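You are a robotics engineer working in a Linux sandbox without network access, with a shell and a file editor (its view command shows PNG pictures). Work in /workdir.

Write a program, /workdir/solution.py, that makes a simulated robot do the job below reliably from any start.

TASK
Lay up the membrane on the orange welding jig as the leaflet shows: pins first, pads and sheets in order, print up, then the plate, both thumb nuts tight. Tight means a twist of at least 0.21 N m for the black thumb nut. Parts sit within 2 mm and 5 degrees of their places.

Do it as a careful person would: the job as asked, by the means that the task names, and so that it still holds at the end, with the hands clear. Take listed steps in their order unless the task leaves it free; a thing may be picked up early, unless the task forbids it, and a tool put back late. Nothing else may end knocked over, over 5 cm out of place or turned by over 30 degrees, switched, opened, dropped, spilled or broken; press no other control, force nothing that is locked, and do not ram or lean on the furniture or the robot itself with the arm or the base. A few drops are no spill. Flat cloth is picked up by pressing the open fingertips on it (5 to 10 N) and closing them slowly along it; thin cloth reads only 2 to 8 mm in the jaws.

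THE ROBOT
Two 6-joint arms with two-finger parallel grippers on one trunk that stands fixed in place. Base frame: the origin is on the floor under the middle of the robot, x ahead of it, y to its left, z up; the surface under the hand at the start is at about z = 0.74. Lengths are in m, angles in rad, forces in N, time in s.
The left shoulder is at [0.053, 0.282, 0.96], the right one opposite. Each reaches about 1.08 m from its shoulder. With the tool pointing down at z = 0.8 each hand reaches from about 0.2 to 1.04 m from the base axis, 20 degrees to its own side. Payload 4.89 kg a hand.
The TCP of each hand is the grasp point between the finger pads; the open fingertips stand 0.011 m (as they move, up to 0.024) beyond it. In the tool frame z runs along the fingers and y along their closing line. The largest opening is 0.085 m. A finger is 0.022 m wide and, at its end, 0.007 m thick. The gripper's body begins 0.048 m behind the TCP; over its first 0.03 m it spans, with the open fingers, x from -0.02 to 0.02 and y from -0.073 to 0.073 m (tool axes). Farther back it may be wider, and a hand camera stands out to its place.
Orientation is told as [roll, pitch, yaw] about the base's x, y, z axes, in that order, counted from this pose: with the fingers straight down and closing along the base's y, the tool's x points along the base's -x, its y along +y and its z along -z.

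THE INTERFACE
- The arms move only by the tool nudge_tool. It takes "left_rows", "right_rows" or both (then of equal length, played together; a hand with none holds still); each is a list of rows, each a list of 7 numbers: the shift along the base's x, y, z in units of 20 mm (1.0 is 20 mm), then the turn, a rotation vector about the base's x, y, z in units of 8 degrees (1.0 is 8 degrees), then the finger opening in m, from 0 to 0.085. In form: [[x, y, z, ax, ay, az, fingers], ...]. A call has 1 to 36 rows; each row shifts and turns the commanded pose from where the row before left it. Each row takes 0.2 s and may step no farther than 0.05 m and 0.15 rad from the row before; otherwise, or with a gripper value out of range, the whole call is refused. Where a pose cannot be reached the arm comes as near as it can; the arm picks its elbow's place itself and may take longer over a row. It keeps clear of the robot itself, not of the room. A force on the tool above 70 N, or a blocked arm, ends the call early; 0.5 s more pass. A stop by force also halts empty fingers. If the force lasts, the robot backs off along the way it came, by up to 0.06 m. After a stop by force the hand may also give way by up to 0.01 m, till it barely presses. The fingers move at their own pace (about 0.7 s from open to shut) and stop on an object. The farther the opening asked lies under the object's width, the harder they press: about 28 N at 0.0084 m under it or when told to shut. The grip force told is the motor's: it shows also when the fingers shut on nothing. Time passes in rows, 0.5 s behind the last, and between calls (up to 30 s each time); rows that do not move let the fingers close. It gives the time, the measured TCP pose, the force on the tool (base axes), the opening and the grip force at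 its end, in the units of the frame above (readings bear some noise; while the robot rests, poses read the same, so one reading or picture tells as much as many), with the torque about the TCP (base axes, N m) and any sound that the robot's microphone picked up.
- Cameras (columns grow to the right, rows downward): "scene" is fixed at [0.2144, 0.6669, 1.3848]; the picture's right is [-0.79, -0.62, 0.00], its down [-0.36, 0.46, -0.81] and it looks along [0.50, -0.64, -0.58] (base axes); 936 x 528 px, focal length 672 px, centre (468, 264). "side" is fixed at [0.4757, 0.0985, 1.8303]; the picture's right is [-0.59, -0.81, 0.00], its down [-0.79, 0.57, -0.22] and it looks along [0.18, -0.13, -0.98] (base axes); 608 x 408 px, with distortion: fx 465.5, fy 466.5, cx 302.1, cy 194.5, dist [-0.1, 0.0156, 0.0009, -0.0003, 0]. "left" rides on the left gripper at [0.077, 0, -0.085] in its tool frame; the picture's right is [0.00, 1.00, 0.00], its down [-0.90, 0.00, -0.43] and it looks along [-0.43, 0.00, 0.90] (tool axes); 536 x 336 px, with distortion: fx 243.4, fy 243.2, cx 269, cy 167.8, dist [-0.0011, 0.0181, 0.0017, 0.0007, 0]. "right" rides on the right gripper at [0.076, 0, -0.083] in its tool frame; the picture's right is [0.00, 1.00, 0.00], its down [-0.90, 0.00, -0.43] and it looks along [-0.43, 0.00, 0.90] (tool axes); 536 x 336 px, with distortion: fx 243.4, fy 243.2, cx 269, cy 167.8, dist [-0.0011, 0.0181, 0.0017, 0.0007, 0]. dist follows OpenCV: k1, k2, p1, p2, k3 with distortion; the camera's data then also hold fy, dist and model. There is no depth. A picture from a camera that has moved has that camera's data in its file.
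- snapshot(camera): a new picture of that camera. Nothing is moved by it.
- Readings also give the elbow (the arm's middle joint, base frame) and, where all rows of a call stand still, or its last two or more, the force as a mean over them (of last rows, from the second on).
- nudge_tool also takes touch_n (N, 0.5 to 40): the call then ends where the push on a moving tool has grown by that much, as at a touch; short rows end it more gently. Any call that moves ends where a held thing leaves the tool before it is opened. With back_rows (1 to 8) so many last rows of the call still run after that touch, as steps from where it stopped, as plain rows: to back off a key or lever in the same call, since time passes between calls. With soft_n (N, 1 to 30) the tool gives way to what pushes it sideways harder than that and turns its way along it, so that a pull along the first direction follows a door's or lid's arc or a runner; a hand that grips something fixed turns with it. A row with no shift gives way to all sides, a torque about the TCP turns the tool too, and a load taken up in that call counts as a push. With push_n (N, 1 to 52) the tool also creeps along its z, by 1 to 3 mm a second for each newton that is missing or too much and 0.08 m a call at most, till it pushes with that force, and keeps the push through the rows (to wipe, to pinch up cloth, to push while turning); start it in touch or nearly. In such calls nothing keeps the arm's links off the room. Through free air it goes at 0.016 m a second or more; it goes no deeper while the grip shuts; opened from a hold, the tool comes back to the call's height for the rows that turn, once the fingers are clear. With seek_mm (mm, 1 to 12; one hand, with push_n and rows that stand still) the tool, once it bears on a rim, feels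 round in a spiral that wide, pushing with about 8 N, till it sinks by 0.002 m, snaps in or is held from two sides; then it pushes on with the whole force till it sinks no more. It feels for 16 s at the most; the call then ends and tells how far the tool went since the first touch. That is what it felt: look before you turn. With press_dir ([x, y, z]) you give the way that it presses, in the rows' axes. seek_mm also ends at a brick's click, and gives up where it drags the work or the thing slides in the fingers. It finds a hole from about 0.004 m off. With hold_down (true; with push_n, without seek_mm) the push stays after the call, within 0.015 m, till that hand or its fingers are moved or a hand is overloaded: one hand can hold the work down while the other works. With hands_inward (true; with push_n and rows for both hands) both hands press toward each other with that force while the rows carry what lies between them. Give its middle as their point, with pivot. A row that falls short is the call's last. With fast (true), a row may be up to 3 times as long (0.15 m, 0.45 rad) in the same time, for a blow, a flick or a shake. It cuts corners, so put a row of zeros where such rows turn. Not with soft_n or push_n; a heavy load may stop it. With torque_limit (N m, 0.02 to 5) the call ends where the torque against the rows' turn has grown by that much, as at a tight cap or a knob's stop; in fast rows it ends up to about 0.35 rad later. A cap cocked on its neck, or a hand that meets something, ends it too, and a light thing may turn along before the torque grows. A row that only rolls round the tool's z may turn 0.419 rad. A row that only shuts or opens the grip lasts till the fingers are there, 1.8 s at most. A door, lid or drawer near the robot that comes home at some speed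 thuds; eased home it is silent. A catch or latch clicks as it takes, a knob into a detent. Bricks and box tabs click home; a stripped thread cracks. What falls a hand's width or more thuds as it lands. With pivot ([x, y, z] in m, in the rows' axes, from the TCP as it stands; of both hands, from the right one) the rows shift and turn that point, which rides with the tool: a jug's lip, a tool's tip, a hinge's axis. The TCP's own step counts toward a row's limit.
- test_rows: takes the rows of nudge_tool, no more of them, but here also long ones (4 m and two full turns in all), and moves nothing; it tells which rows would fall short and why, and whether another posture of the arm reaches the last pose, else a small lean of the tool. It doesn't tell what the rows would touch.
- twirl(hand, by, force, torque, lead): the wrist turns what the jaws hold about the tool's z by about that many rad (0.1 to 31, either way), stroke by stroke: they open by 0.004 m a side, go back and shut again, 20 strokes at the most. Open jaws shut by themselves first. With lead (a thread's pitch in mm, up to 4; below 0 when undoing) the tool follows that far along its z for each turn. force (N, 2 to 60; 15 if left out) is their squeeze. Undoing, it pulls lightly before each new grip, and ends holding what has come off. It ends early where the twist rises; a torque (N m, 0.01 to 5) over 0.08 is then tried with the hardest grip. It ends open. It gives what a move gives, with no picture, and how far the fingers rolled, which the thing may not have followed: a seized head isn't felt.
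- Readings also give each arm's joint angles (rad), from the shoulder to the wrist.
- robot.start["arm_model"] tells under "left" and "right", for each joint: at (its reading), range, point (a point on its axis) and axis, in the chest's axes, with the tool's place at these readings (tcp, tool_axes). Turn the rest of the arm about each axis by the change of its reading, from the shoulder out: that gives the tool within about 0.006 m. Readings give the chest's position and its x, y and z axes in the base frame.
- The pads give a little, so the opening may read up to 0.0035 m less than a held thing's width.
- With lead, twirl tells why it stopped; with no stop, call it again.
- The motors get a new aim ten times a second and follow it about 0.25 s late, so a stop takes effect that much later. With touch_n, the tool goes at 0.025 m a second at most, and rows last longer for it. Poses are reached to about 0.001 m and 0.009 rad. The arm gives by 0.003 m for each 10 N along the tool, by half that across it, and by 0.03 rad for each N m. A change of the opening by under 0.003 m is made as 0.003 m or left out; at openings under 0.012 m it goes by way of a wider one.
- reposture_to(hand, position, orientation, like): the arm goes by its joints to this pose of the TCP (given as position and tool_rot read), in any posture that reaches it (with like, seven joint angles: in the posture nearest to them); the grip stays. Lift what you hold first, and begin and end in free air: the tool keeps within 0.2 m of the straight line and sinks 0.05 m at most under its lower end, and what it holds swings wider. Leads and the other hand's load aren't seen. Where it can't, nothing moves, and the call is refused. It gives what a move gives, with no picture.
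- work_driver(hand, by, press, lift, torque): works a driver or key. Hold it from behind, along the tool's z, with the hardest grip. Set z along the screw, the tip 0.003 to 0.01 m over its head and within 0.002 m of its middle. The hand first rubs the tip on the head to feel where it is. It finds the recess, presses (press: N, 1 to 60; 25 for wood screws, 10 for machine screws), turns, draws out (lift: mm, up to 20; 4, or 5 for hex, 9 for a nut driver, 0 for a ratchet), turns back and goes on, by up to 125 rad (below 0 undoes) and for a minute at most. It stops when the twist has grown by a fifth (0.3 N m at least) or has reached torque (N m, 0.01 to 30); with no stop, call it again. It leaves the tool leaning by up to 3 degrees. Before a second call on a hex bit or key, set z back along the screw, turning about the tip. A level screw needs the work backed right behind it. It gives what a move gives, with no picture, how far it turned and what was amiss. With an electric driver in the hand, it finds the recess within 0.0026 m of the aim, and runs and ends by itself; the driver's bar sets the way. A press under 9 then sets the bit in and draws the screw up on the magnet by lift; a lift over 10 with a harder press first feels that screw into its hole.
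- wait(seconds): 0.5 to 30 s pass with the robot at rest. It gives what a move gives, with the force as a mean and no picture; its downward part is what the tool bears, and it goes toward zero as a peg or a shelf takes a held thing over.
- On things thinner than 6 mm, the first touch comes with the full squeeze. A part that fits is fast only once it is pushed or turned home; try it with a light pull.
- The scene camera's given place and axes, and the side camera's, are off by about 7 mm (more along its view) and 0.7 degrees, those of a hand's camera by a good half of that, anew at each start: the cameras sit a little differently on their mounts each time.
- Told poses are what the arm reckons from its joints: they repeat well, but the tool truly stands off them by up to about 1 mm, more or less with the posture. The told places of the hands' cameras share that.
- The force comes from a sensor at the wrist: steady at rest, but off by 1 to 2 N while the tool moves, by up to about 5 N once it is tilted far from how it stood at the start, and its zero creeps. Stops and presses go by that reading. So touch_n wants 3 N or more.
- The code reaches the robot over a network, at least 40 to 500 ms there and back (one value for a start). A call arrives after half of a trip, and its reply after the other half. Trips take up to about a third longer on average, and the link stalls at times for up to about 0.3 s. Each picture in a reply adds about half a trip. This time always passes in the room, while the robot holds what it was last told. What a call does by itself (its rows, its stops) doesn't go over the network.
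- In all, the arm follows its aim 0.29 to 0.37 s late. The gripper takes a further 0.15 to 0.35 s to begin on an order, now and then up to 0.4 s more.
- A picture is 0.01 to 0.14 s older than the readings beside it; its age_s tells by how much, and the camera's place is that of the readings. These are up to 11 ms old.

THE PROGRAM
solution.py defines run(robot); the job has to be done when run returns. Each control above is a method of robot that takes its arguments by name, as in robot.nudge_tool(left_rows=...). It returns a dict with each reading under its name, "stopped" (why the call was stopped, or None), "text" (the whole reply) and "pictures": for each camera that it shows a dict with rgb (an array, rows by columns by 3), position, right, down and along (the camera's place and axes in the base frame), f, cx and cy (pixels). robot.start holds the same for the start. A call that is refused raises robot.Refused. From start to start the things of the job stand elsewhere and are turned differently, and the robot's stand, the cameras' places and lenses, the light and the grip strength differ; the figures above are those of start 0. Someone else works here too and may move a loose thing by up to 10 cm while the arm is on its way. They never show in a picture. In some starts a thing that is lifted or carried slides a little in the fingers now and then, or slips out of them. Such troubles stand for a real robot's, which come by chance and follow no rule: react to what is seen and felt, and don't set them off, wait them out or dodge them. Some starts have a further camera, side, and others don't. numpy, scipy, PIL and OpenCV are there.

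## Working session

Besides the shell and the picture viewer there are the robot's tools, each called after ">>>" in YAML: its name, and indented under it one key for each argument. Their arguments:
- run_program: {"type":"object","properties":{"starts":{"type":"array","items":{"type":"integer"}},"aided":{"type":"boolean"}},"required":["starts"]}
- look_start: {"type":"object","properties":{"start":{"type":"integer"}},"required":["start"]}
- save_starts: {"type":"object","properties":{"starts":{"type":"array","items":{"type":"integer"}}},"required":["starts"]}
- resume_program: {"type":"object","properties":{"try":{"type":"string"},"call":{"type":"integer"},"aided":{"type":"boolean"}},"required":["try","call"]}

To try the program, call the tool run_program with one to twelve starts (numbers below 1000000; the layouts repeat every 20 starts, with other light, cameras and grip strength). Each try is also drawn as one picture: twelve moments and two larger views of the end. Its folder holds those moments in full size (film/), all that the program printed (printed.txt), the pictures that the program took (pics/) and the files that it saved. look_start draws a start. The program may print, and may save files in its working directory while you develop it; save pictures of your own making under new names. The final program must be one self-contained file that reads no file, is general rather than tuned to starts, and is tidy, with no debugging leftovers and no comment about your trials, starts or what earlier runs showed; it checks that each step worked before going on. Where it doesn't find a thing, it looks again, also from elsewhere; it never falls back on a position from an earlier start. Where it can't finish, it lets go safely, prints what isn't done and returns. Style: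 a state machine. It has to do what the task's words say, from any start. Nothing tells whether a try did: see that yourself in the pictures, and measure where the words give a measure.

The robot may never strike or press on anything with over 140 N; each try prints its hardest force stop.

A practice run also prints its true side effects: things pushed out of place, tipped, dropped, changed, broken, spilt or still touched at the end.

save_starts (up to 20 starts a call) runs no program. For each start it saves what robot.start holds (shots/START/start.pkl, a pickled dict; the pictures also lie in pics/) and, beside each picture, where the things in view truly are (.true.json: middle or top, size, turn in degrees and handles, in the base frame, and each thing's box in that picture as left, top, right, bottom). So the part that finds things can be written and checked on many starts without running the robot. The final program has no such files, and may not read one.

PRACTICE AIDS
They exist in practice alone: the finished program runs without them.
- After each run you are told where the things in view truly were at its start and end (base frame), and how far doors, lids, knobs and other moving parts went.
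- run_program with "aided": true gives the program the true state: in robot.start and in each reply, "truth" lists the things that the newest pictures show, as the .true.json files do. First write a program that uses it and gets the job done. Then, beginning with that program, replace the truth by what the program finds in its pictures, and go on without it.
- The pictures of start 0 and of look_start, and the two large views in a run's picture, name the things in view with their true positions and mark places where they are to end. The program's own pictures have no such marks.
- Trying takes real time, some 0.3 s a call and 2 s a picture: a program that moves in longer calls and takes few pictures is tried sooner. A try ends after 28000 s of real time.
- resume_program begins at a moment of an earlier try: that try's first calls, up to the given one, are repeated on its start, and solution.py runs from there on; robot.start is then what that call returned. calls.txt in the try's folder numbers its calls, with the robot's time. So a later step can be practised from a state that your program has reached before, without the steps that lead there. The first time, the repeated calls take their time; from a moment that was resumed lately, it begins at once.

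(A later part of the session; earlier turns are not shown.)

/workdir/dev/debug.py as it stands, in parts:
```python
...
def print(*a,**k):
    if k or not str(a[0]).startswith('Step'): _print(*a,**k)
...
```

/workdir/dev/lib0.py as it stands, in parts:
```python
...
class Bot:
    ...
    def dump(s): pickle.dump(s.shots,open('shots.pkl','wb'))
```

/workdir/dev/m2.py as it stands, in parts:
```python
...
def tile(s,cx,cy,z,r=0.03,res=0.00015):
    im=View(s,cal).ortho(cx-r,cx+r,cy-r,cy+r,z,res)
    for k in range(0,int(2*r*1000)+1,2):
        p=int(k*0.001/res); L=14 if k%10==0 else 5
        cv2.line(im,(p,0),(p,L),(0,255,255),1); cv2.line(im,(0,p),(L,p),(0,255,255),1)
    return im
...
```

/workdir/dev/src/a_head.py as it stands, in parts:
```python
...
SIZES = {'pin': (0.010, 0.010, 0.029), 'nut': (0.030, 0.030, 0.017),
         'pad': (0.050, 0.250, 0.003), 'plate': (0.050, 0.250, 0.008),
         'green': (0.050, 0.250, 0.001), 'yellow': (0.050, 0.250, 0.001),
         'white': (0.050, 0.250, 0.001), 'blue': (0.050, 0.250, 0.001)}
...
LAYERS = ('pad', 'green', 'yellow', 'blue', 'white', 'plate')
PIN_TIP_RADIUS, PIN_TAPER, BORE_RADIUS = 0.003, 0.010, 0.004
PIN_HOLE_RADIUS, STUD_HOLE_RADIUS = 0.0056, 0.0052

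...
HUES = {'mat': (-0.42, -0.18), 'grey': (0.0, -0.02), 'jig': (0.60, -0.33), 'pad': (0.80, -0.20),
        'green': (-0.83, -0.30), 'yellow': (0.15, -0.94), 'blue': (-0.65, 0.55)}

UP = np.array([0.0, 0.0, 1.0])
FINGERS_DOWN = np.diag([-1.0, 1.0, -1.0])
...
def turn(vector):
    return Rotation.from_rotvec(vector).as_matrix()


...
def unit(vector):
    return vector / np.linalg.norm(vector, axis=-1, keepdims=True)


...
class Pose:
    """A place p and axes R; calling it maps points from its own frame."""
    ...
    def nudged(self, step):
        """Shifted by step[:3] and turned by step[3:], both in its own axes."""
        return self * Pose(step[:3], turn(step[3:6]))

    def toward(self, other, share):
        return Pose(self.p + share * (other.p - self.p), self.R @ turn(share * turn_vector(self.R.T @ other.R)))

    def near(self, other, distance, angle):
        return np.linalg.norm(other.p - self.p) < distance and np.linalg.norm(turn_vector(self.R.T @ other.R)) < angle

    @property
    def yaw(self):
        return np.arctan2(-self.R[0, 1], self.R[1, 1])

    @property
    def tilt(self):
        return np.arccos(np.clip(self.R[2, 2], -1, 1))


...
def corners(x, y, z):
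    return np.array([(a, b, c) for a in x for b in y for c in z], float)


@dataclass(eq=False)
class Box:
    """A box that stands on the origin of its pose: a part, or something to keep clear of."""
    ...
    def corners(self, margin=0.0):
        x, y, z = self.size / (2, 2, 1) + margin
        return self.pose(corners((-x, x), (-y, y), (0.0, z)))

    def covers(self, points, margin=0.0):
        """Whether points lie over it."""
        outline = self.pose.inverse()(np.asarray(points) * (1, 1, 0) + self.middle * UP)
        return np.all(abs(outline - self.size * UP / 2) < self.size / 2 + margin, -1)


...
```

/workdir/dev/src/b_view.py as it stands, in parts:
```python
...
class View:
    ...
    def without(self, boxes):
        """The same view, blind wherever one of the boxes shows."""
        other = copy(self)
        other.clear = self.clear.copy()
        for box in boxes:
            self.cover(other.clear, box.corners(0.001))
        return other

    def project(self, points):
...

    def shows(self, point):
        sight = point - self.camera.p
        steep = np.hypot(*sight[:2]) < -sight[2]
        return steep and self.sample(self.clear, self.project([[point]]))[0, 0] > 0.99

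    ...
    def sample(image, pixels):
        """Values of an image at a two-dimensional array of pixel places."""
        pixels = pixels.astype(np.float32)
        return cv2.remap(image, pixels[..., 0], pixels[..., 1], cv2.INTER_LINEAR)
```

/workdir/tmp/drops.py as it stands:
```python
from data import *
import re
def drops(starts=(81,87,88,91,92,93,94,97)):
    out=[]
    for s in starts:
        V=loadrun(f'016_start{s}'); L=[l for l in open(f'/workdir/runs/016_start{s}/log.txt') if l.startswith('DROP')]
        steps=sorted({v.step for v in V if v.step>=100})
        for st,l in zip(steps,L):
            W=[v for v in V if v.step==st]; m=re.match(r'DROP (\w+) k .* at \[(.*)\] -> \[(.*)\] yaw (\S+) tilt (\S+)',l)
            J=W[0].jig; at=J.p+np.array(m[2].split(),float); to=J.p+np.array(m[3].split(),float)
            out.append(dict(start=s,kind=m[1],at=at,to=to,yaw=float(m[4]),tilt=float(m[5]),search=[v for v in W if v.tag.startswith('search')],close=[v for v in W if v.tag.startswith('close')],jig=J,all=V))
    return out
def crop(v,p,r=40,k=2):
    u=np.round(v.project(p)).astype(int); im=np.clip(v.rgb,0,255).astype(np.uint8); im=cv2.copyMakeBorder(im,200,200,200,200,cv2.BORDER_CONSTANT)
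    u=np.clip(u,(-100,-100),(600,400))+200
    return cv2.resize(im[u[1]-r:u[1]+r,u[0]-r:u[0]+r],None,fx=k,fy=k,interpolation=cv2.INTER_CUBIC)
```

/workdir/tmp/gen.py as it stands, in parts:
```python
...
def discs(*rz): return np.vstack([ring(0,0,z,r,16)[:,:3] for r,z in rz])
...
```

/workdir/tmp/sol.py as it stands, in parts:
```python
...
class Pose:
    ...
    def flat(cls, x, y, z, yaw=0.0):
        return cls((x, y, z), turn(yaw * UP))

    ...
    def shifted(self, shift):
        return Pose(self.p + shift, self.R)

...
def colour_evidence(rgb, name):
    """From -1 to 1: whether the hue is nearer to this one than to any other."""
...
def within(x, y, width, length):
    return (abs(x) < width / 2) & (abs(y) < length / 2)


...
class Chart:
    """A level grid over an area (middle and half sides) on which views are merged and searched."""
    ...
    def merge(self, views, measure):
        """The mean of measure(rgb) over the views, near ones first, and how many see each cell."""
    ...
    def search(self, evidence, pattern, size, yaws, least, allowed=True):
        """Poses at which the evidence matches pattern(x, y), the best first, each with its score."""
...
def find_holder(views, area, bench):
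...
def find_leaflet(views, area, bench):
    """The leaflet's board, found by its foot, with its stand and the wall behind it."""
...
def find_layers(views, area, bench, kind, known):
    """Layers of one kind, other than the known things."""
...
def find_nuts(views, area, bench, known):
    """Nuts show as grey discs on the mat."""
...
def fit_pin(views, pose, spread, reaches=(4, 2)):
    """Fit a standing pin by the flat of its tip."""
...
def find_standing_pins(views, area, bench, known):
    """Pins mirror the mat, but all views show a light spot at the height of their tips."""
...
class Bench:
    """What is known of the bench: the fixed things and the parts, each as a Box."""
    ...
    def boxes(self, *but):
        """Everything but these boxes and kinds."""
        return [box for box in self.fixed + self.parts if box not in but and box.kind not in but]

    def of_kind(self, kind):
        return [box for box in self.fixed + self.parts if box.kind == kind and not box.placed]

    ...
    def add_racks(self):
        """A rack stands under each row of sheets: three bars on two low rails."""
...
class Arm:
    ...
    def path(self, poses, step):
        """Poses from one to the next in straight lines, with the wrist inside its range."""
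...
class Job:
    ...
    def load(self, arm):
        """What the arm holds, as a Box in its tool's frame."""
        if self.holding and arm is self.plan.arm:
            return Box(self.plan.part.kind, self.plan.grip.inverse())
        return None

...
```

```bash
cd /workdir; cp -r dev/src dev/src_v1; python3 - <<'E'
import re
p='dev/src/a_head.py'; s=open(p).read()
s=s.replace("""PIN_TIP_RADIUS, PIN_TAPER, BORE_RADIUS = 0.003, 0.010, 0.004
""","""PROFILES = {'pin': ((0.005, 0.0), (0.005, 0.0225), (0.0045, 0.025), (0.0027, 0.029)),      # radius and height
            'nut': ((0.008, 0.0), (0.0145, 0.007), (0.0145, 0.017))}
NUT_LEAN = 0.75                     # at which a nut rests on its boss and its rim
PIN_TIP_RADIUS, BORE_RADIUS = 0.003, 0.004
""")
s=s.replace("""        'green': (-0.83, -0.30), 'yellow': (0.15, -0.94), 'blue': (-0.65, 0.55)}
""","""        'green': (-0.83, -0.30), 'yellow': (0.15, -0.94), 'blue': (-0.65, 0.55)}
BRASS = (0.28, -1.0)
""")
s=s.replace("""    @property
    def lying(self):
        return self.pose.tilt > np.pi / 4

""","""    @property
    def upright(self):
        return self.pose.tilt < 0.1

""")
s=s.replace("""    def covers(self, points, margin=0.0):
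""","""    def hull(self):
        \"\"\"Points that span its shape.\"\"\"
        return self.pose(discs(*PROFILES[self.kind])) if self.kind in PROFILES else self.corners()

    def covers(self, points, margin=0.0):
""")
s=s.replace("""@dataclass(eq=False)
class Box:""","""def discs(*profile):
    \"\"\"Points on level circles about the z axis, each given by its radius and its height.\"\"\"
    angles = np.arange(16) * np.pi / 8
    return np.array([(radius * np.cos(a), radius * np.sin(a), z) for radius, z in profile for a in angles])


@dataclass(eq=False)
class Box:""")
open(p,'w').write(s)

p='dev/src/c_fit.py'; s=open(p).read()
s+='''

# ---------------------------------------------------------------- fitting silhouettes to pictures

COMPASS = discs((1.0, 0.0))[:, :2] @ turn(0.05 * UP)[:2, :2]


def contrast(view, evidence, solids, band):
    """For each convex solid, from -1 to 1: the evidence in a band inside its silhouette, less that outside."""
    pixels = view.project(solids)
    hull = np.take_along_axis(pixels, np.argmax(pixels @ COMPASS.T, 1)[..., None], 1)
    edge = np.roll(hull, -1, 1) - hull
    length = np.linalg.norm(edge, axis=-1)
    inward = unit(edge[..., ::-1] * (-1, 1) + 1e-9) * band / view.pixel_size(solids[0].mean(0))
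    along = hull[:, :, None] + edge[:, :, None] * ((np.arange(9) + 0.5) / 9)[:, None]
    depth = inward[:, :, None] * np.tile([0.25, 0.6, 1.0], 3)[:, None]
    inside, outside = (view.sample(evidence, places.reshape(len(solids), -1, 2)).reshape(*length.shape, -1).mean(-1)
                       for places in (along + depth, along - depth))
    return np.sum((inside - outside) * length, 1) / (2 * length.sum(1) + 1e-6)


def fit_silhouettes(clues, part, spread, count=160):
    """The best score and pose of a part that a random search finds, within a spread about its middle.

    Each clue is a view, an image of evidence, points that span a solid in the part's frame, and a band.
    """
    middle = Pose(part.middle, part.pose.R)
    half = part.size * UP / 2

    def scores(steps):
        axes, places = middle.R @ turn(steps[:, 3:]), middle(steps[:, None, :3])
        return sum(contrast(view, evidence, (points - half) @ axes.transpose(0, 2, 1) + places, band)
                   for view, evidence, points, band in clues) / len({id(clue[0]) for clue in clues})

    random = np.random.default_rng(0)
    mean, covariance = np.zeros(6), np.diag(np.square(spread))
    for _ in range(9):
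        steps = np.vstack([mean, random.multivariate_normal(mean, covariance, count)])
        best = steps[np.argsort(-scores(steps))[:count // 8]]
        mean, covariance = best.mean(0), 0.7 * np.cov(best.T) + 0.3 * covariance
    return scores(mean[None])[0], middle.nudged(mean) * Pose(-half)
'''
open(p,'w').write(s)

p='dev/src/b_view.py'; s=open(p).read()
s=s.replace("""    def shows(self, point):""","""    def pixel_size(self, point):
        return np.linalg.norm(point - self.camera.p) / self.focal[0]

    def shows(self, point):""")
open(p,'w').write(s)
E
cat > tmp/new.py <<'E'
from drops import *
def hue(rgb):
    log=np.log(rgb+4); return log[...,::2]-log[...,1:2]
def stands_out(image, size):
    disc = cv2.getStructuringElement(cv2.MORPH_ELLIPSE, (int(size) | 1,) * 2)
    return cv2.morphologyEx(image.astype(np.float32), cv2.MORPH_TOPHAT, disc)
def steel_evidence(rgb, cell):
    grey = -np.linalg.norm(hue(rgb) - HUES['grey'], axis=-1)
    greyer, paler = (stands_out(image, 0.02 / cell) for image in (grey, np.log(rgb.min(-1) + 6)))
    evidence = np.maximum(np.minimum(greyer / 0.12 - 2, paler / 0.1 - 1), paler / 0.25 - 2)
    return np.clip(np.minimum(evidence, (grey + 0.38) / 0.08), -1, 1).astype(np.float32)
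def drape(chart, boxes, bench):
    rise=np.zeros(chart.points.shape[:2])
    for box in boxes:
        rise=np.maximum(rise,~chart.outside([box])*(box.corners()[:,2].max()-bench))
    chart.points[...,2]+=rise
    return chart
def bench_of(V):
    W=[v for v in V if v.tag=='survey'][:14]
    J=Pose((W[0].jig.p+W[-1].jig.p)/2,W[0].jig.R); b=Bench(J)
    b.fixed+=find_leaflet(W,b.whole,b.height)+find_holder(W,(J.p[:2],(.25,.25)),b.height)
    for kind in LAYERS: b.parts+=find_layers(W,b.whole,b.height,kind,[x for x in b.boxes() if x.kind!='rack'])
    b.add_racks()
    b.parts+=find_nuts(W,b.whole,b.height,b.boxes())
    b.parts+=find_standing_pins(W,b.whole,b.height,b.boxes('holder'))
    return b
_B={}
def benchfor(d):
    import pickle,os
    fn=f"/workdir/tmp/bench_{d['start']}.pkl"
    if not os.path.exists(fn): pickle.dump(bench_of(d['all']),open(fn,'wb'))
    return pickle.load(open(fn,'rb'))
def fit_lying_pin(views, pose, spread):
    part=Box('pin',pose)
    clues=[(v,steel_evidence(v.rgb,v.pixel_size(part.middle))*v.clear,discs(*PROFILES['pin']),0.002) for v in views if v.shows(part.middle)]
    if not clues: return 0,pose
    flipped=Box('pin',pose.nudged((0,0,0.029,np.pi,0,0)))
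    r=sorted((fit_silhouettes(clues,p,spread) for p in (part,flipped)),key=lambda f:-f[0])
    return r[0][0],r[0][1],r[0][0]-r[1][0],len(clues)
def lying_candidates(views,area,b,known):
    width,_,length=SIZES['pin']
    def pattern(x, y):
        around = 1.0 * within(x, y, length + 0.013, 0.022) - within(x, y, length + 0.005, 0.014)
        return within(x, y, length - 0.003, 0.007) - around
    views=[v.without([k for k in known if k.kind in('pin','nut','stud','rack','leaflet')]) for v in views]
    chart=drape(Chart(area,b.height+0.005,0.001),[k for k in known if k.kind in('jig','holder',*LAYERS)],b.height)
    ev,_=chart.merge(views,lambda rgb:steel_evidence(rgb,chart.cell))
    out=[]
    for k,(pose,score) in zip(range(5),chart.search(ev,pattern,0.024,np.radians(np.arange(0,180,10)),0.25)):
        out.append((score,*fit_lying_pin(views,pose*Pose((-length/2,0,0),turn((0,np.pi/2,0))),(.002,.002,.002,.1,.03,0))))
    return out
E
cat > tmp/u1.py <<'E'
from new import *
import time
for d in drops():
    if d['kind']!='pin': continue
    b=benchfor(d); t=time.time()
    known=[k for k in b.boxes() if k.kind!='pin']
    R=lying_candidates(d['search'],(d['at'][:2],(.16,.16)),b,known)
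    print(d['start'],(d['to']-b.jig.p).round(3),d['tilt'],f'{time.time()-t:.1f}s',[(round(float(r[0]),2),round(r[1],2),round(np.linalg.norm(Box('pin',r[2]).middle-d['to'])*1000),*np.round(r[3:],2).tolist()) for r in R])
E
tmp/py tmp/u1.py 2>&1 | sed 's/np.float64//g'
```

```text
81 [0.018 0.09  0.033] 90.0 1.3s [(0.74, (0.39), 156, 0.01, 1.0), (0.69, (0.46), 93, 0.01, 3.0), (0.68, (0.58), 3, 0.02, 4.0), (0.66, (0.19), 154, 0.19, 1.0), (0.62, (0.4), 79, 0.13, 4.0)]
81 [0.034 0.113 0.017] 90.0 1.3s [(0.87, (0.55), 2, 0.04, 4.0), (0.82, (0.65), 84, 0.03, 4.0), (0.74, (0.32), 170, 0.0, 2.0), (0.67, (0.43), 92, 0.01, 3.0), (0.66, (0.0), 150, 0.0, 1.0)]
81 [0.106 0.052 0.016] 90.0 1.5s [(0.9, (0.54), 96, 0.05, 3.0), (0.86, (0.68), 28, 0.05, 4.0), (0.65, (0.46), 3, 0.04, 4.0), (0.64, (0.34), 72, 0.0, 3.0), (0.63, (0.47), 149, 0.03, 2.0)]
87 [0.089 0.02  0.005] 90.0 0.9s [(0.82, (0.6), 1, 0.09, 3.0), (0.75, (0.47), 31, 0.02, 3.0), (0.68, (0.06), 100, 0.06, 1.0), (0.65, (0.0), 84, 0.0, 1.0), (0.65, (0.0), 80, 0.0, 1.0)]
87 [0.081 0.035 0.005] 90.0 1.0s [(0.72, (0.61), 2, 0.07, 3.0), (0.7, (0.44), 24, 0.02, 3.0), (0.68, (0.0), 105, 0.0, 1.0), (0.66, (0.0), 88, 0.0, 1.0), (0.65, (0.0), 92, 0.0, 1.0)]
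87 [0.031 0.05  0.026] 0.0 1.4s [(0.76, (0.64), 55, 0.05, 4.0), (0.65, (0.62), 69, 0.07, 4.0), (0.65, (0.24), 168, 0.07, 1.0), (0.63, (0.33), 147, 0.0, 2.0), (0.63, (0.39), 70, 0.02, 3.0)]
88 [ 0.123 -0.022  0.017] 90.0 1.5s [(0.93, (0.56), 119, 0.03, 6.0), (0.67, (0.31), 123, 0.0, 4.0), (0.66, (0.25), 162, 0.03, 2.0), (0.65, (0.51), 173, 0.03, 2.0), (0.62, (0.41), 161, 0.03, 2.0)]
88 [0.008 0.083 0.039] 21.0 1.4s [(0.89, (0.63), 73, 0.06, 4.0), (0.7, (0.41), 101, 0.01, 3.0), (0.65, (0.29), 126, 0.02, 3.0), (0.63, (0.45), 163, 0.03, 2.0), (0.61, (0.37), 138, 0.01, 3.0)]
88 [-0.129  0.081  0.006] 90.0 1.3s [(0.9, (0.55), 1, 0.03, 6.0), (0.64, (0.48), 93, 0.01, 3.0), (0.62, (0.35), 151, 0.02, 2.0), (0.48, (0.38), 110, 0.02, 3.0), (0.46, 0, 136)]
91 [ 0.136 -0.152  0.005] 90.0 1.3s [(0.97, (0.76), 2, 0.06, 4.0), (0.76, (0.26), 57, 0.0, 4.0), (0.67, (0.44), 204, 0.01, 2.0), (0.61, (0.32), 169, 0.02, 2.0), (0.53, (0.29), 252, 0.08, 1.0)]
91 [0.001 0.072 0.042] 0.0 1.6s [(0.64, (0.45), 59, 0.15, 4.0), (0.64, (0.4), 127, 0.02, 3.0), (0.62, (0.33), 105, 0.0, 4.0), (0.52, (0.23), 122, 0.0, 3.0), (0.49, (0.27), 80, 0.01, 4.0)]
91 [0.001 0.072 0.042] 0.0 1.3s [(0.64, (0.35), 105, 0.0, 2.0), (0.62, (0.43), 55, 0.01, 3.0), (0.59, (0.39), 128, 0.03, 2.0), (0.57, (0.22), 122, 0.01, 2.0), (0.48, (0.26), 89, 0.01, 3.0)]
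92 [-0.101  0.079  0.005] 90.0 1.3s [(0.91, (0.6), 1, 0.01, 4.0), (0.75, (0.42), 199, 0.02, 2.0), (0.65, (0.26), 212, 0.01, 2.0), (0.59, (0.3), 69, 0.0, 3.0), (0.53, (0.33), 132, 0.06, 2.0)]
92 [0.015 0.09  0.033] 91.0 1.3s [(0.9, (0.71), 1, 0.09, 4.0), (0.79, (0.58), 120, 0.0, 2.0), (0.73, (0.44), 95, 0.0, 3.0), (0.64, (0.29), 123, 0.0, 3.0), (0.62, (0.31), 159, 0.0, 2.0)]
92 [ 0.134 -0.06   0.005] 90.0 1.5s [(0.82, (0.61), 2, 0.06, 6.0), (0.56, (0.29), 55, 0.02, 5.0), (0.47, (0.11), 114, 0.01, 4.0), (0.41, (0.08), 195, 0.02, 2.0), (0.4, (0.12), 181, 0.01, 2.0)]
93 [-0.002 -0.074  0.033] 91.0 1.6s [(0.99, (0.77), 2, 0.05, 4.0), (0.87, (0.3), 101, 0.01, 3.0), (0.64, (0.39), 107, 0.01, 3.0), (0.64, (0.32), 50, 0.02, 3.0), (0.62, (0.37), 127, 0.0, 3.0)]
93 [ 0.109 -0.001  0.018] 0.0 1.5s [(0.72, (0.32), 46, 0.01, 2.0), (0.64, (0.33), 12, 0.02, 3.0), (0.6, (0.3), 100, 0.03, 2.0), (0.59, (0.32), 158, 0.12, 3.0), (0.59, (0.42), 160, 0.01, 4.0)]
93 [0.093 0.08  0.005] 90.0 1.3s [(0.94, (0.79), 2, 0.07, 4.0), (0.88, (0.55), 184, 0.08, 1.0), (0.82, (0.81), 123, 0.08, 1.0), (0.72, (0.33), 77, 0.01, 2.0), (0.65, (0.29), 127, 0.03, 3.0)]
94 [-0.012  0.08   0.037] 11.0 1.2s [(0.71, (0.38), 117, 0.01, 3.0), (0.64, (0.32), 136, 0.01, 3.0), (0.63, (0.45), 49, 0.02, 3.0), (0.58, (0.32), 170, 0.0, 1.0), (0.53, (0.22), 131, 0.02, 2.0)]
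94 [0.062 0.003 0.005] 90.0 1.5s [(0.85, (0.48), 3, 0.02, 6.0), (0.77, (0.34), 122, 0.01, 3.0), (0.66, (0.45), 114, 0.02, 2.0), (0.61, (0.35), 100, 0.02, 4.0), (0.6, (0.35), 116, 0.02, 2.0)]
94 [-0.01   0.08   0.037] 11.0 1.4s [(0.93, (0.77), 151, 0.04, 2.0), (0.88, (0.61), 111, 0.05, 4.0), (0.7, (0.36), 116, 0.0, 3.0), (0.6, (0.25), 140, 0.0, 3.0), (0.58, (0.38), 53, 0.11, 4.0)]
97 [0.083 0.013 0.005] 90.0 1.3s [(0.92, (0.65), 3, 0.01, 5.0), (0.79, (0.31), 145, 0.01, 2.0), (0.63, (0.26), 137, 0.0, 2.0), (0.62, (0.34), 127, 0.01, 2.0), (0.61, (0.38), 113, 0.0, 3.0)]
97 [0.083 0.013 0.005] 90.0 1.7s [(0.94, (0.72), 3, 0.03, 6.0), (0.82, (0.64), 34, 0.04, 6.0), (0.69, (0.3), 144, 0.04, 3.0), (0.65, (0.47), 123, 0.06, 2.0), (0.62, (0.39), 139, 0.14, 2.0)]
97 [0.083 0.013 0.005] 90.0 1.6s [(0.94, (0.7), 2, 0.02, 6.0), (0.78, (0.36), 140, 0.03, 1.0), (0.67, (0.49), 36, 0.03, 5.0), (0.65, (0.45), 123, 0.03, 2.0), (0.65, (0.41), 139, 0.36, 2.0)]
```

```bash
cd /workdir; cat > tmp/u2.py <<'E'
from new import *
import time
ims=[]
for d in drops():
    if d['kind']!='pin': continue
    b=benchfor(d); t=time.time()
    known=[k for k in b.boxes() if k.kind!='pin']
    blind=[k for k in known if k.kind in('nut','stud','rack','leaflet')]
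    old=[v.without(blind) for v in d['all'] if v.tag=='survey'][:14]; new=[v.without(blind) for v in d['search']]
    chart=drape(Chart((d['at'][:2],(.14,.14)),b.height+0.005,0.001),[k for k in known if k.kind in('jig','holder',*LAYERS)],b.height)
    e1,c1=chart.merge(new,lambda rgb:steel_evidence(rgb,chart.cell)); e0,c0=chart.merge(old,lambda rgb:steel_evidence(rgb,chart.cell))
    g=np.clip(e1-np.maximum(cv2.dilate(e0,np.ones((3,3))),-1)-1,-1,1)
    im=np.hstack([e1,g]); im=np.repeat(((im+1)*127).astype(np.uint8)[...,None],3,-1)
    u=((d['to']-chart.points[0,0])[:2]/.001).astype(int); cv2.circle(im,(int(u[1])+e1.shape[1],int(u[0])),22,(255,0,0)); ims.append(im[:280,:560])
cv2.imwrite('tmp/o.png',np.vstack([np.hstack(ims[k:k+3]) for k in range(0,15,3)])[...,::-1])
E
tmp/py tmp/u2.py
```

```text
(no output)
```

View /workdir/tmp/o.png

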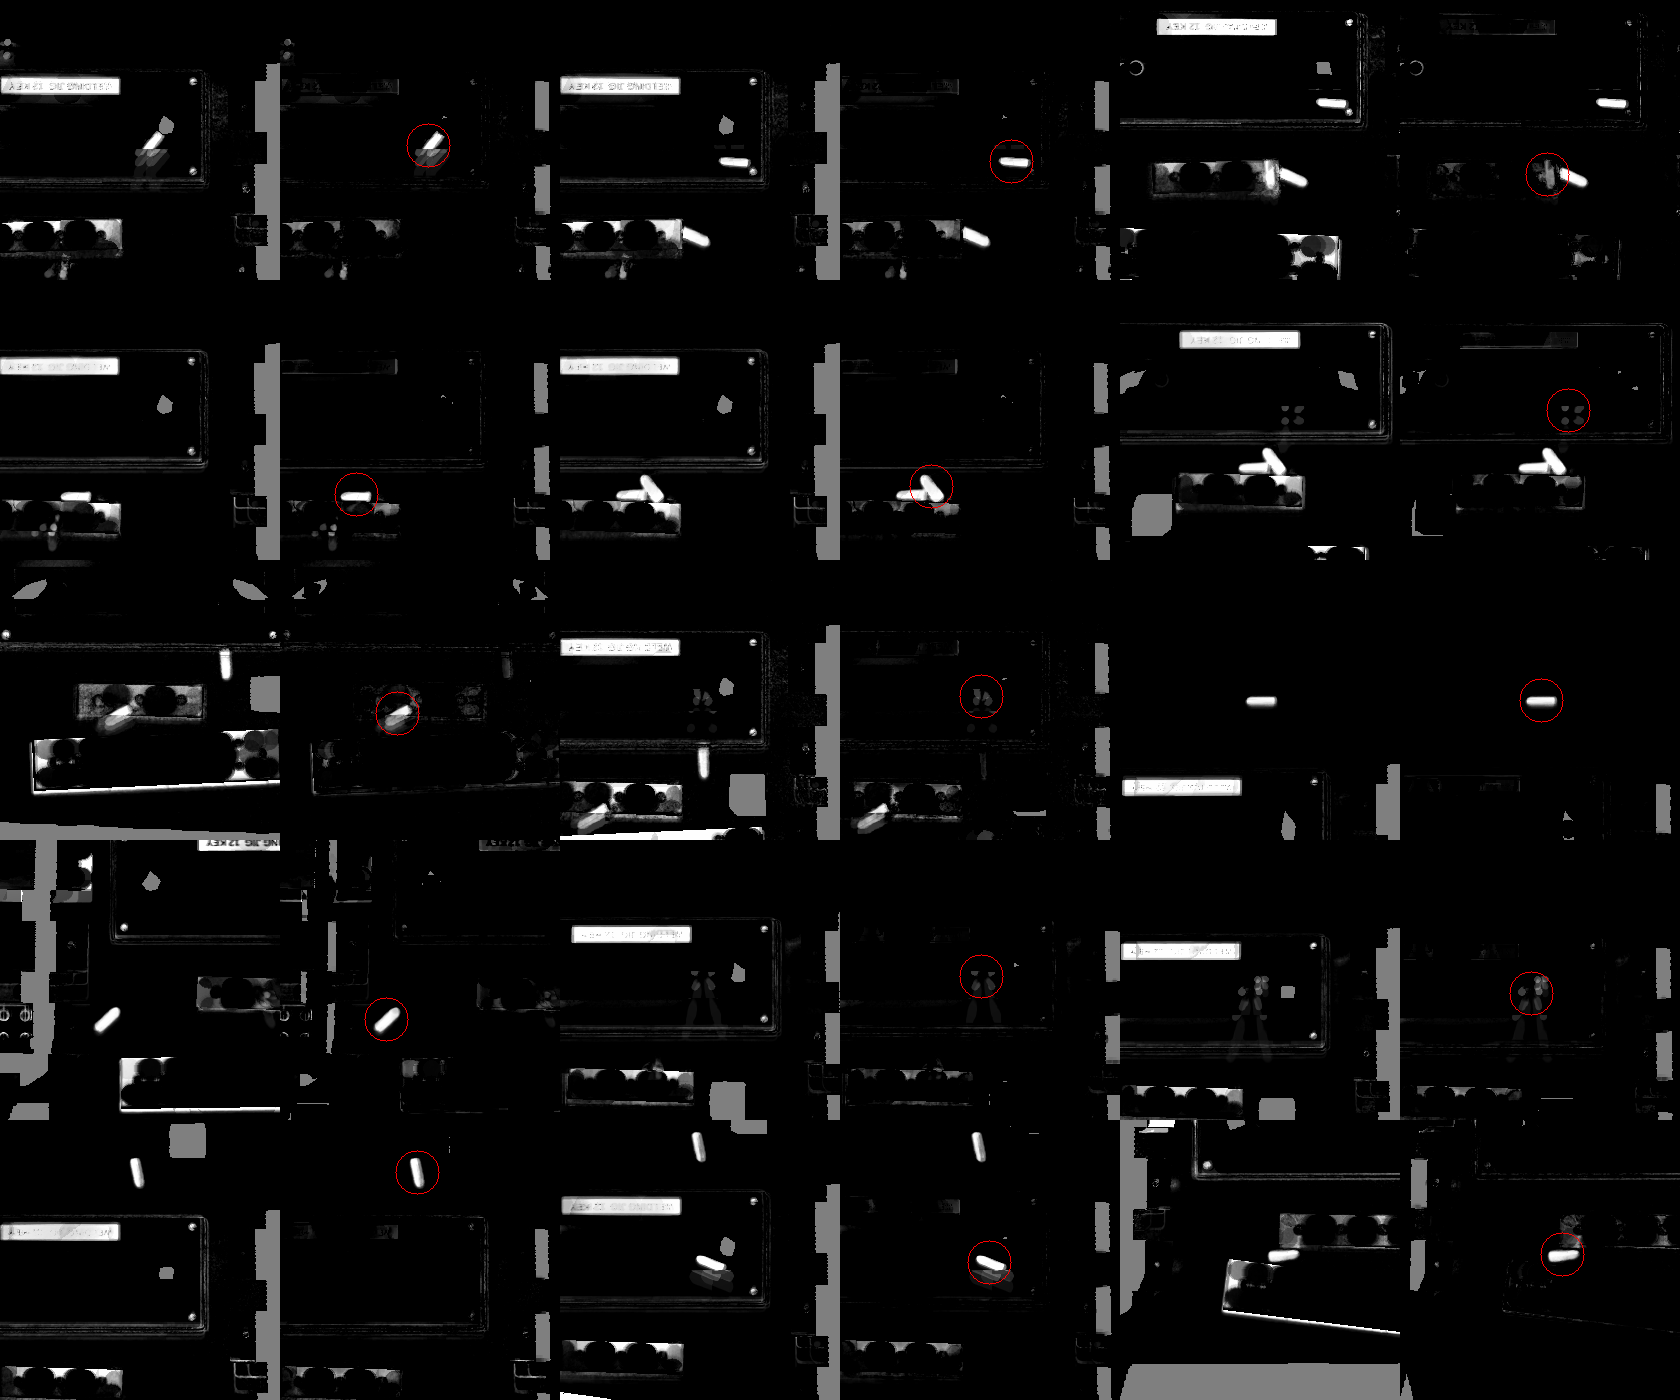

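```bash
cd /workdir; cat >> tmp/new.py <<'E'
def gain(d,b,rise,cell,measure,blindkinds=('nut','stud','rack','leaflet'),supports=('jig','holder',*LAYERS),half=.14):
    known=[k for k in b.boxes() if k.kind!=d['kind']]
    blind=[k for k in known if k.kind in blindkinds]
    old=[v.without(blind) for v in d['all'] if v.tag=='survey'][:14]; new=[v.without(blind) for v in d['search']]
    chart=drape(Chart((d['at'][:2],(half,half)),b.height+rise,cell),[k for k in known if k.kind in supports],b.height)
    e1,c1=chart.merge(new,measure); e0,c0=chart.merge(old,measure)
    return chart,np.clip(e1-cv2.dilate(e0,np.ones((3,3)))-1,-1,1),c1,new
E
cat > tmp/u3.py <<'E'
from new import *
import time
width,_,length=SIZES['pin']
def pl(x, y):
    around = 1.0 * within(x, y, length + 0.013, 0.022) - within(x, y, length + 0.005, 0.014)
    return within(x, y, length - 0.003, 0.007) - around
def ps(x, y):
    r = np.hypot(x, y)
    return 1.0 * (r < PIN_TIP_RADIUS) - (abs(r - 0.008) < 0.002)
for d in drops():
    if d['kind']!='pin': continue
    b=benchfor(d); t=time.time()
    chart,g,c,views=gain(d,b,.005,.001,lambda rgb:steel_evidence(rgb,.001))
    L=[]
    for k,(pose,score) in zip(range(3),chart.search(g,pl,0.024,np.radians(np.arange(0,180,10)),0.2,c>1)):
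        r=fit_lying_pin(views,pose*Pose((-length/2,0,0),turn((0,np.pi/2,0))),(.002,.002,.002,.1,.03,0))
        L.append((round(float(score),2),round(r[0],2),round(np.linalg.norm(Box('pin',r[1]).middle-d['to'])*1000)))
    print(d['start'],(d['to']-b.jig.p).round(3),d['tilt'],'lying',L)
    for rise in (.02,.029):
        chart,g,c,views=gain(d,b,rise,.001,lambda rgb:steel_evidence(rgb,.001)); L=[]
        for k,(pose,score) in zip(range(3),chart.search(g,ps,0.012,[0],0.2,c>1)):
            fit=fit_pin(views,pose.shifted(-length*UP),(.002,.002,.004,0,0,0))
            L.append((round(float(score),2),round(fit.share,2),fit.count,round(np.linalg.norm(Box('pin',fit.pose).middle-d['to'])*1000),round((fit.pose.p[2]-b.height)*1000)))
        print('       standing',rise,L)
E
tmp/py tmp/u3.py 2>&1 | sed 's/np.float64//g; s/(\([0-9.]*\))/\1/g'
```

```text
81 [0.018 0.09  0.033] 90.0 lying [(0.72, 0.58, 3), (0.35, 0.27, 156), (0.33, 0.45, 93)]
       standing 0.02 [(0.8, 0.33, 28, 17, 3), (0.57, 0.3, 21, 145, -7), (0.49, 0.26, 11, 115, 2)]
       standing 0.029 [(0.68, 0.39, 33, 12, 9), (0.45, 0.26, 15, 142, 2), (0.39, 0.24, 10, 114, 3)]
81 [0.034 0.113 0.017] 90.0 lying [(0.92, 0.65, 84), (0.92, 0.55, 3), (0.35, 0.43, 92)]
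       standing 0.02 [(0.55, 0.21, 15, 156, -7), (0.48, 0.21, 9, 124, 2), (0.44, 0.33, 25, 79, -11)]
       standing 0.029 [(0.46, 0.24, 14, 156, 2), (0.44, 0.31, 13, 124, 5), (0.4, 0.32, 26, 10, 12)]
81 [0.106 0.052 0.016] 90.0 lying [(0.94, 0.54, 96), (0.93, 0.67, 28), (0.36, 0.46, 3)]
       standing 0.02 [(0.54, 0.35, 19, 102, 3), (0.52, 0.45, 23, 94, 0), (0.48, 0.17, 11, 139, -7)]
       standing 0.029 [(0.51, 0.33, 18, 94, 13), (0.49, 0.43, 12, 209, 0), (0.45, 0.43, 12, 202, 1)]
87 [0.089 0.02  0.005] 90.0 lying [(0.94, 0.6, 1), (0.37, 0.47, 31)]
       standing 0.02 [(0.52, 0.51, 36, 12, -12), (0.44, 0.27, 18, 53, 2), (0.41, 0.2, 11, 13, -10)]
       standing 0.029 [(0.44, 0.29, 20, 39, 1), (0.41, 0.21, 15, 48, 0), (0.4, 0.4, 27, 12, -7)]
87 [0.081 0.035 0.005] 90.0 lying [(0.81, 0.61, 2), (0.68, 0.57, 21), (0.32, 0.44, 24)]
       standing 0.02 [(0.47, 0.3, 17, 32, -6), (0.45, 0.21, 14, 69, 0), (0.41, 0.55, 31, 23, -10)]
       standing 0.029 [(0.45, 0.31, 22, 11, 1), (0.44, 0.26, 18, 27, 2), (0.42, 0.2, 14, 64, -1)]
87 [0.031 0.05  0.026] 0.0 lying [(0.85, 0.64, 55), (0.73, 0.62, 69), (0.26, 0.38, 70)]
       standing 0.02 [(0.49, 0.45, 31, 5, 8), (0.47, 0.24, 10, 187, -1), (0.41, 0.19, 13, 66, -5)]
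       standing 0.029 [(0.86, 0.9, 54, 1, 13), (0.57, 0.21, 9, 185, 7), (0.41, 0.14, 6, 172, 1)]
88 [ 0.123 -0.022  0.017] 90.0 lying [(0.62, 0.46, 3)]
       standing 0.02 [(0.74, 0.59, 47, 17, -9), (0.52, 0.32, 27, 11, -1), (0.44, 0.21, 15, 50, -1)]
       standing 0.029 [(0.52, 0.26, 18, 44, 3), (0.49, 0.41, 15, 128, 13), (0.48, 0.21, 12, 82, 8)]
88 [0.008 0.083 0.039] 21.0 lying [(0.6, 0.44, 163), (0.29, 0.4, 101), (0.26, 0.23, 138)]
       standing 0.02 [(0.82, 0.51, 40, 5, 20), (0.73, 0.67, 28, 170, -10), (0.58, 0.29, 12, 141, 2)]
       standing 0.029 [(0.62, 0.24, 10, 133, 0), (0.56, 0.85, 55, 6, 24), (0.51, 0.23, 10, 123, -1)]
88 [-0.129  0.081  0.006] 90.0 lying [(0.9, 0.55, 1)]
       standing 0.02 [(0.73, 0.79, 44, 137, 22), (0.47, 0.32, 17, 82, 2), (0.44, 0.51, 26, 141, 4)]
       standing 0.029 [(0.54, 0.8, 45, 136, 23), (0.38, 0.33, 14, 84, 12), (0.31, 0.13, 11, 10, 0)]
91 [ 0.136 -0.152  0.005] 90.0 lying [(0.95, 0.76, 2), (0.22, 0.07, 104), (0.21, 0.12, 57)]
       standing 0.02 [(0.44, 0.36, 30, 13, -9), (0.39, 0.35, 26, 8, -11), (0.36, 0.36, 15, 95, 5)]
       standing 0.029 [(0.39, 0.2, 3, 71, 8), (0.37, 0.18, 3, 91, 8), (0.35, 0.57, 12, 85, 33)]
91 [0.001 0.072 0.042] 0.0 lying [(0.26, 0.23, 122), (0.21, 0.3, 107)]
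       standing 0.02 [(0.49, 0.43, 36, 10, 17), (0.49, 0.24, 12, 120, -7), (0.43, 0.29, 14, 103, -8)]
       standing 0.029 [(0.8, 0.84, 61, 2, 29), (0.43, 0.21, 11, 142, 3), (0.36, 0.31, 13, 97, 2)]
91 [0.001 0.072 0.042] 0.0 lying [(0.28, 0.22, 123), (0.23, 0.21, 9)]
       standing 0.02 [(0.73, 0.86, 72, 20, 17), (0.53, 0.49, 41, 7, 21), (0.48, 0.26, 11, 118, -7)]
       standing 0.029 [(0.93, 0.86, 72, 2, 29), (0.44, 0.31, 13, 139, 3), (0.39, 0.37, 26, 22, 25)]
92 [-0.101  0.079  0.005] 90.0 lying [(0.91, 0.6, 1), (0.45, 0.41, 201), (0.3, 0.26, 212)]
       standing 0.02 [(0.68, 0.19, 8, 224, -9), (0.53, 0.31, 13, 206, -7), (0.45, 0.35, 12, 15, -13)]
       standing 0.029 [(0.55, 0.31, 13, 220, 3), (0.43, 0.36, 10, 21, -1), (0.41, 0.31, 13, 61, 13)]
92 [0.015 0.09  0.033] 91.0 lying [(0.9, 0.71, 1), (0.79, 0.58, 120), (0.4, 0.44, 95)]
       standing 0.02 [(0.52, 0.21, 15, 146, -7), (0.47, 0.43, 12, 132, -11), (0.42, 0.2, 11, 119, -10)]
       standing 0.029 [(0.43, 0.29, 8, 134, 1), (0.42, 0.23, 16, 144, 2), (0.41, 0.24, 17, 84, 1)]
92 [ 0.134 -0.06   0.005] 90.0 lying [(0.88, 0.61, 2)]
       standing 0.02 [(0.57, 0.39, 27, 7, -8), (0.51, 0.48, 40, 8, -9), (0.37, 0.14, 10, 99, 2)]
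       standing 0.029 [(0.52, 0.34, 24, 8, -4), (0.45, 0.29, 8, 125, 12), (0.37, 0.2, 14, 97, 8)]
93 [-0.002 -0.074  0.033] 91.0 lying [(0.98, 0.77, 2), (0.35, 0.39, 107), (0.23, 0.21, 162)]
       standing 0.02 [(0.5, 0.24, 10, 102, -7), (0.42, 0.21, 12, 144, -6), (0.38, 0.5, 14, 133, 25)]
       standing 0.029 [(0.44, 0.29, 8, 101, 27), (0.43, 0.11, 3, 100, 31), (0.41, 0.39, 22, 15, 29)]
93 [ 0.109 -0.001  0.018] 0.0 lying [(0.4, 0.28, 47), (0.39, 0.33, 12), (0.25, 0.36, 50)]
       standing 0.02 [(0.7, 0.5, 14, 133, 19), (0.58, 0.2, 14, 36, -7), (0.51, 0.18, 10, 22, -11)]
       standing 0.029 [(0.5, 0.21, 9, 64, 0), (0.47, 0.23, 15, 36, 2), (0.47, 0.3, 18, 45, 3)]
93 [0.093 0.08  0.005] 90.0 lying [(0.97, 0.79, 2), (0.74, 0.55, 184), (0.35, 0.29, 127)]
       standing 0.02 [(0.64, 0.36, 9, 185, 18), (0.63, 0.46, 13, 173, 17), (0.57, 0.33, 14, 110, -11)]
       standing 0.029 [(0.66, 0.2, 5, 183, 28), (0.61, 0.39, 11, 172, 27), (0.45, 0.19, 13, 11, 1)]
94 [-0.012  0.08   0.037] 11.0 lying [(0.39, 0.32, 136), (0.34, 0.38, 117), (0.29, 0.28, 159)]
       standing 0.02 [(0.86, 0.82, 67, 4, 23), (0.64, 0.17, 7, 156, -9), (0.58, 0.24, 10, 130, -6)]
       standing 0.029 [(0.59, 0.21, 9, 153, 2), (0.56, 0.29, 12, 126, -2), (0.48, 0.78, 64, 4, 23)]
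94 [0.062 0.003 0.005] 90.0 lying [(0.81, 0.48, 3), (0.32, 0.18, 112), (0.27, 0.13, 117)]
       standing 0.02 [(0.92, 0.72, 33, 110, 23), (0.43, 0.43, 12, 170, 6), (0.39, 0.34, 24, 8, -13)]
       standing 0.029 [(0.7, 0.72, 33, 110, 23), (0.43, 0.36, 10, 170, 7), (0.4, 0.36, 15, 26, 13)]
94 [-0.01   0.08   0.037] 11.0 lying [(0.93, 0.77, 151), (0.86, 0.61, 111), (0.37, 0.25, 140)]
       standing 0.02 [(0.8, 0.84, 47, 4, 22), (0.64, 0.48, 20, 142, -12), (0.59, 0.5, 21, 146, -12)]
       standing 0.029 [(0.55, 0.4, 17, 136, -3), (0.47, 0.86, 48, 4, 22), (0.46, 0.21, 9, 167, 1)]
97 [0.083 0.013 0.005] 90.0 lying [(0.93, 0.65, 3), (0.24, 0.3, 13)]
       standing 0.02 [(0.45, 0.37, 26, 9, -11), (0.42, 0.39, 27, 9, -13), (0.4, 0.46, 13, 131, 5)]
       standing 0.029 [(0.45, 0.25, 13, 113, 11), (0.44, 0.18, 7, 133, 8), (0.37, 0.46, 13, 135, 15)]
97 [0.083 0.013 0.005] 90.0 lying [(0.94, 0.72, 3), (0.89, 0.64, 34), (0.46, 0.37, 152)]
       standing 0.02 [(0.54, 0.19, 13, 117, -2), (0.42, 0.33, 14, 50, 5), (0.42, 0.33, 23, 39, -10)]
       standing 0.029 [(0.49, 0.36, 10, 142, 12), (0.47, 0.19, 13, 112, 2), (0.45, 0.12, 5, 138, 8)]
97 [0.083 0.013 0.005] 90.0 lying [(0.94, 0.7, 2), (0.68, 0.49, 36), (0.36, 0.3, 39)]
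       standing 0.02 [(0.61, 0.32, 9, 120, 3), (0.58, 0.54, 14, 192, 4), (0.48, 0.37, 18, 29, -11)]
       standing 0.029 [(0.63, 0.5, 10, 191, 11), (0.58, 0.44, 16, 145, 11), (0.58, 0.45, 19, 32, -3)]
```

```bash
cd /workdir; cat >> tmp/new.py <<'E'
def gain(d,b,rise,cell,measure,blindkinds=('pin','nut','stud','rack','leaflet'),supports=('jig','holder',*LAYERS),half=.14):
    known=[k for k in b.boxes() if k.kind!=d['kind']]
    blind=[k for k in known if k.kind in blindkinds]
    old=[v.without(b.of_kind(d['kind'])) for v in d['all'] if v.tag=='survey'][:14]; new=[v.without(blind) for v in d['search']]
    chart=drape(Chart((d['at'][:2],(half,half)),b.height+rise,cell),[k for k in known if k.kind in supports],b.height)
    e1,c1=chart.merge(new,measure); e0,c0=chart.merge(old,measure)
    return chart,np.clip(e1-cv2.dilate(np.where(c0,e0,np.float32(-1)),np.ones((3,3)))-1,-1,1),c1,new
def brass_evidence(rgb): return np.clip(1.6-np.linalg.norm(hue(rgb)-BRASS,axis=-1)/0.2,-1,1).astype(np.float32)
def nut_evidence(rgb): return np.maximum(np.minimum(colour_evidence(rgb,'grey'),np.clip((140-rgb[...,0])/30,-1,1)),brass_evidence(rgb)).astype(np.float32)
def bore_evidence(rgb,cell): return np.clip(3*stands_out(-np.log(rgb.mean(-1)+6),0.018/cell)-1,-1,1)
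def fit_fallen_nut(views,middle,spread=(.003,.003,.003,.3,.3,0)):
    clues=[]
    for v in views:
        if v.shows(middle):
            bore=bore_evidence(v.rgb,v.pixel_size(middle))*v.clear
            clues+=[(v,nut_evidence(v.rgb)*v.clear,discs(*PROFILES['nut']),.005),(v,.6*brass_evidence(v.rgb)*v.clear,discs((.008,0)),.003),
                (v,.4*bore,discs((.004,.017)),.003),(v,.2*bore,discs((.004,0)),.003)]
    if not clues: return [(0,Pose(middle))]
    H=[(0,0),(0,np.pi)]+[(y,t) for t in (NUT_LEAN,) for y in np.arange(4)*np.pi/2]+[(y,np.pi/2) for y in np.arange(4)*np.pi/2]
    R=[fit_silhouettes(clues,Box('nut',Pose.flat(*middle,y)*Pose(R=turn((t,0,0)))*Pose((0,0,-.0085))),spread,80) for y,t in H]
    return sorted(R,key=lambda r:-r[0])
E
cat > tmp/u4.py <<'E'
from new import *
import time
def pn(x, y):
    r = np.hypot(x, y)
    return 1.0 * (r < 0.012) - (abs(r - 0.022) < 0.004)
ims=[]
for d in drops():
    if d['kind']!='nut' or d['to'][2]>.815: continue
    b=benchfor(d); t=time.time()
    chart,g,c,views=gain(d,b,.011,.0015,nut_evidence,blindkinds=('leaflet',),supports=('jig','holder',*LAYERS))
    L=[]
    for k,(pose,score) in zip(range(2),chart.search(g,pn,0.03,[0],0.2,c>1)):
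        r=fit_fallen_nut(views,pose.p)
        L.append((round(float(score),2),round(r[0][0],2),((Box('nut',r[0][1]).middle-d['to'])*1000).round().tolist(),[(round(x[0],2),round(np.degrees(x[1].tilt))) for x in r[:3]]))
    print(d['start'],(d['to']-b.jig.p).round(3),d['tilt'],f'{time.time()-t:.1f}',L)
    im=np.repeat(((g+1)*127).astype(np.uint8)[...,None],3,-1)
    u=((d['to']-chart.points[0,0])[:2]/.0015).astype(int); cv2.circle(im,(int(u[1]),int(u[0])),18,(255,0,0)); ims.append(np.vstack([im[:186,:186],crop(min(d['search'],key=lambda v:np.linalg.norm(v.project(d['to'])-(268,168))),d['to'],31,3)]))
cv2.imwrite('tmp/o.png',np.hstack(ims)[...,::-1])
E
tmp/py tmp/u4.py 2>&1 | sed 's/np.float64//g; s/(\([0-9.]*\))/\1/g'
```

```text
81 [0.122 0.102 0.01 ] 9.0 2.6 [(0.5, 0.79, [-1.0, 2.0, 1.0], [(0.79, 7), (0.79, 5), (0.78, 5)]), (0.49, 0.66, [72.0, 206.0, -2.0], [(0.66, 90), (0.66, 89), (0.65, 153)])]
88 [0.    0.108 0.063] 0.0 1.1 [(0.99, 1.1, [103.0, 21.0, -54.0], [(1.1, 7), (1.1, 6), (1.1, 5)])]
91 [0.064 0.147 0.016] 142.0 1.4 [(0.71, 1.07, [-0.0, 2.0, 0.0], [(1.07, 150), (0.94, 64), (0.94, 64)])]
91 [0.118 0.027 0.02 ] 180.0 1.9 [(0.41, 1.02, [-54.0, 122.0, -5.0], [(1.02, 142), (0.88, 87), (0.87, 64)]), (0.35, 0.79, [2.0, -0.0, -3.0], [(0.79, 170), (0.54, 73), (0.48, 139)])]
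92 [-0.    -0.109  0.062] 0.0 2.9 [(0.24, 0.45, [2.0, 5.0, -8.0], [(0.45, 95), (0.45, 103), (0.42, 18)]), (0.2, 0.49, [27.0, -100.0, -45.0], [(0.49, 61), (0.48, 64), (0.42, 65)])]
93 [-0.1   -0.25   0.009] 0.0 2.2 [(0.97, 1.12, [0.0, 1.0, 0.0], [(1.12, 7), (1.12, 7), (1.12, 6)])]
93 [-0.083  0.092  0.009] 0.0 1.9 [(0.97, 1.15, [1.0, 1.0, 0.0], [(1.15, 2), (1.15, 3), (1.15, 3)])]
94 [ 0.075 -0.017  0.012] 45.0 3.4 [(0.91, 0.87, [1.0, 2.0, 2.0], [(0.87, 43), (0.86, 43), (0.86, 43)]), (0.26, 0.48, [32.0, -194.0, 1.0], [(0.48, 64), (0.48, 113), (0.44, 69)])]
94 [0.153 0.188 0.038] 0.0 4.1 [(0.36, 0.37, [-26.0, -63.0, -36.0], [(0.37, 77), (0.36, 77), (0.35, 106)]), (0.21, 0.65, [4.0, 1.0, 1.0], [(0.65, 27), (0.64, 22), (0.63, 26)])]
97 [-0.192 -0.077  0.009] 180.0 0.9 [(0.83, 1.33, [1.0, -0.0, 3.0], [(1.33, 167), (1.25, 24), (1.22, 29)])]
```

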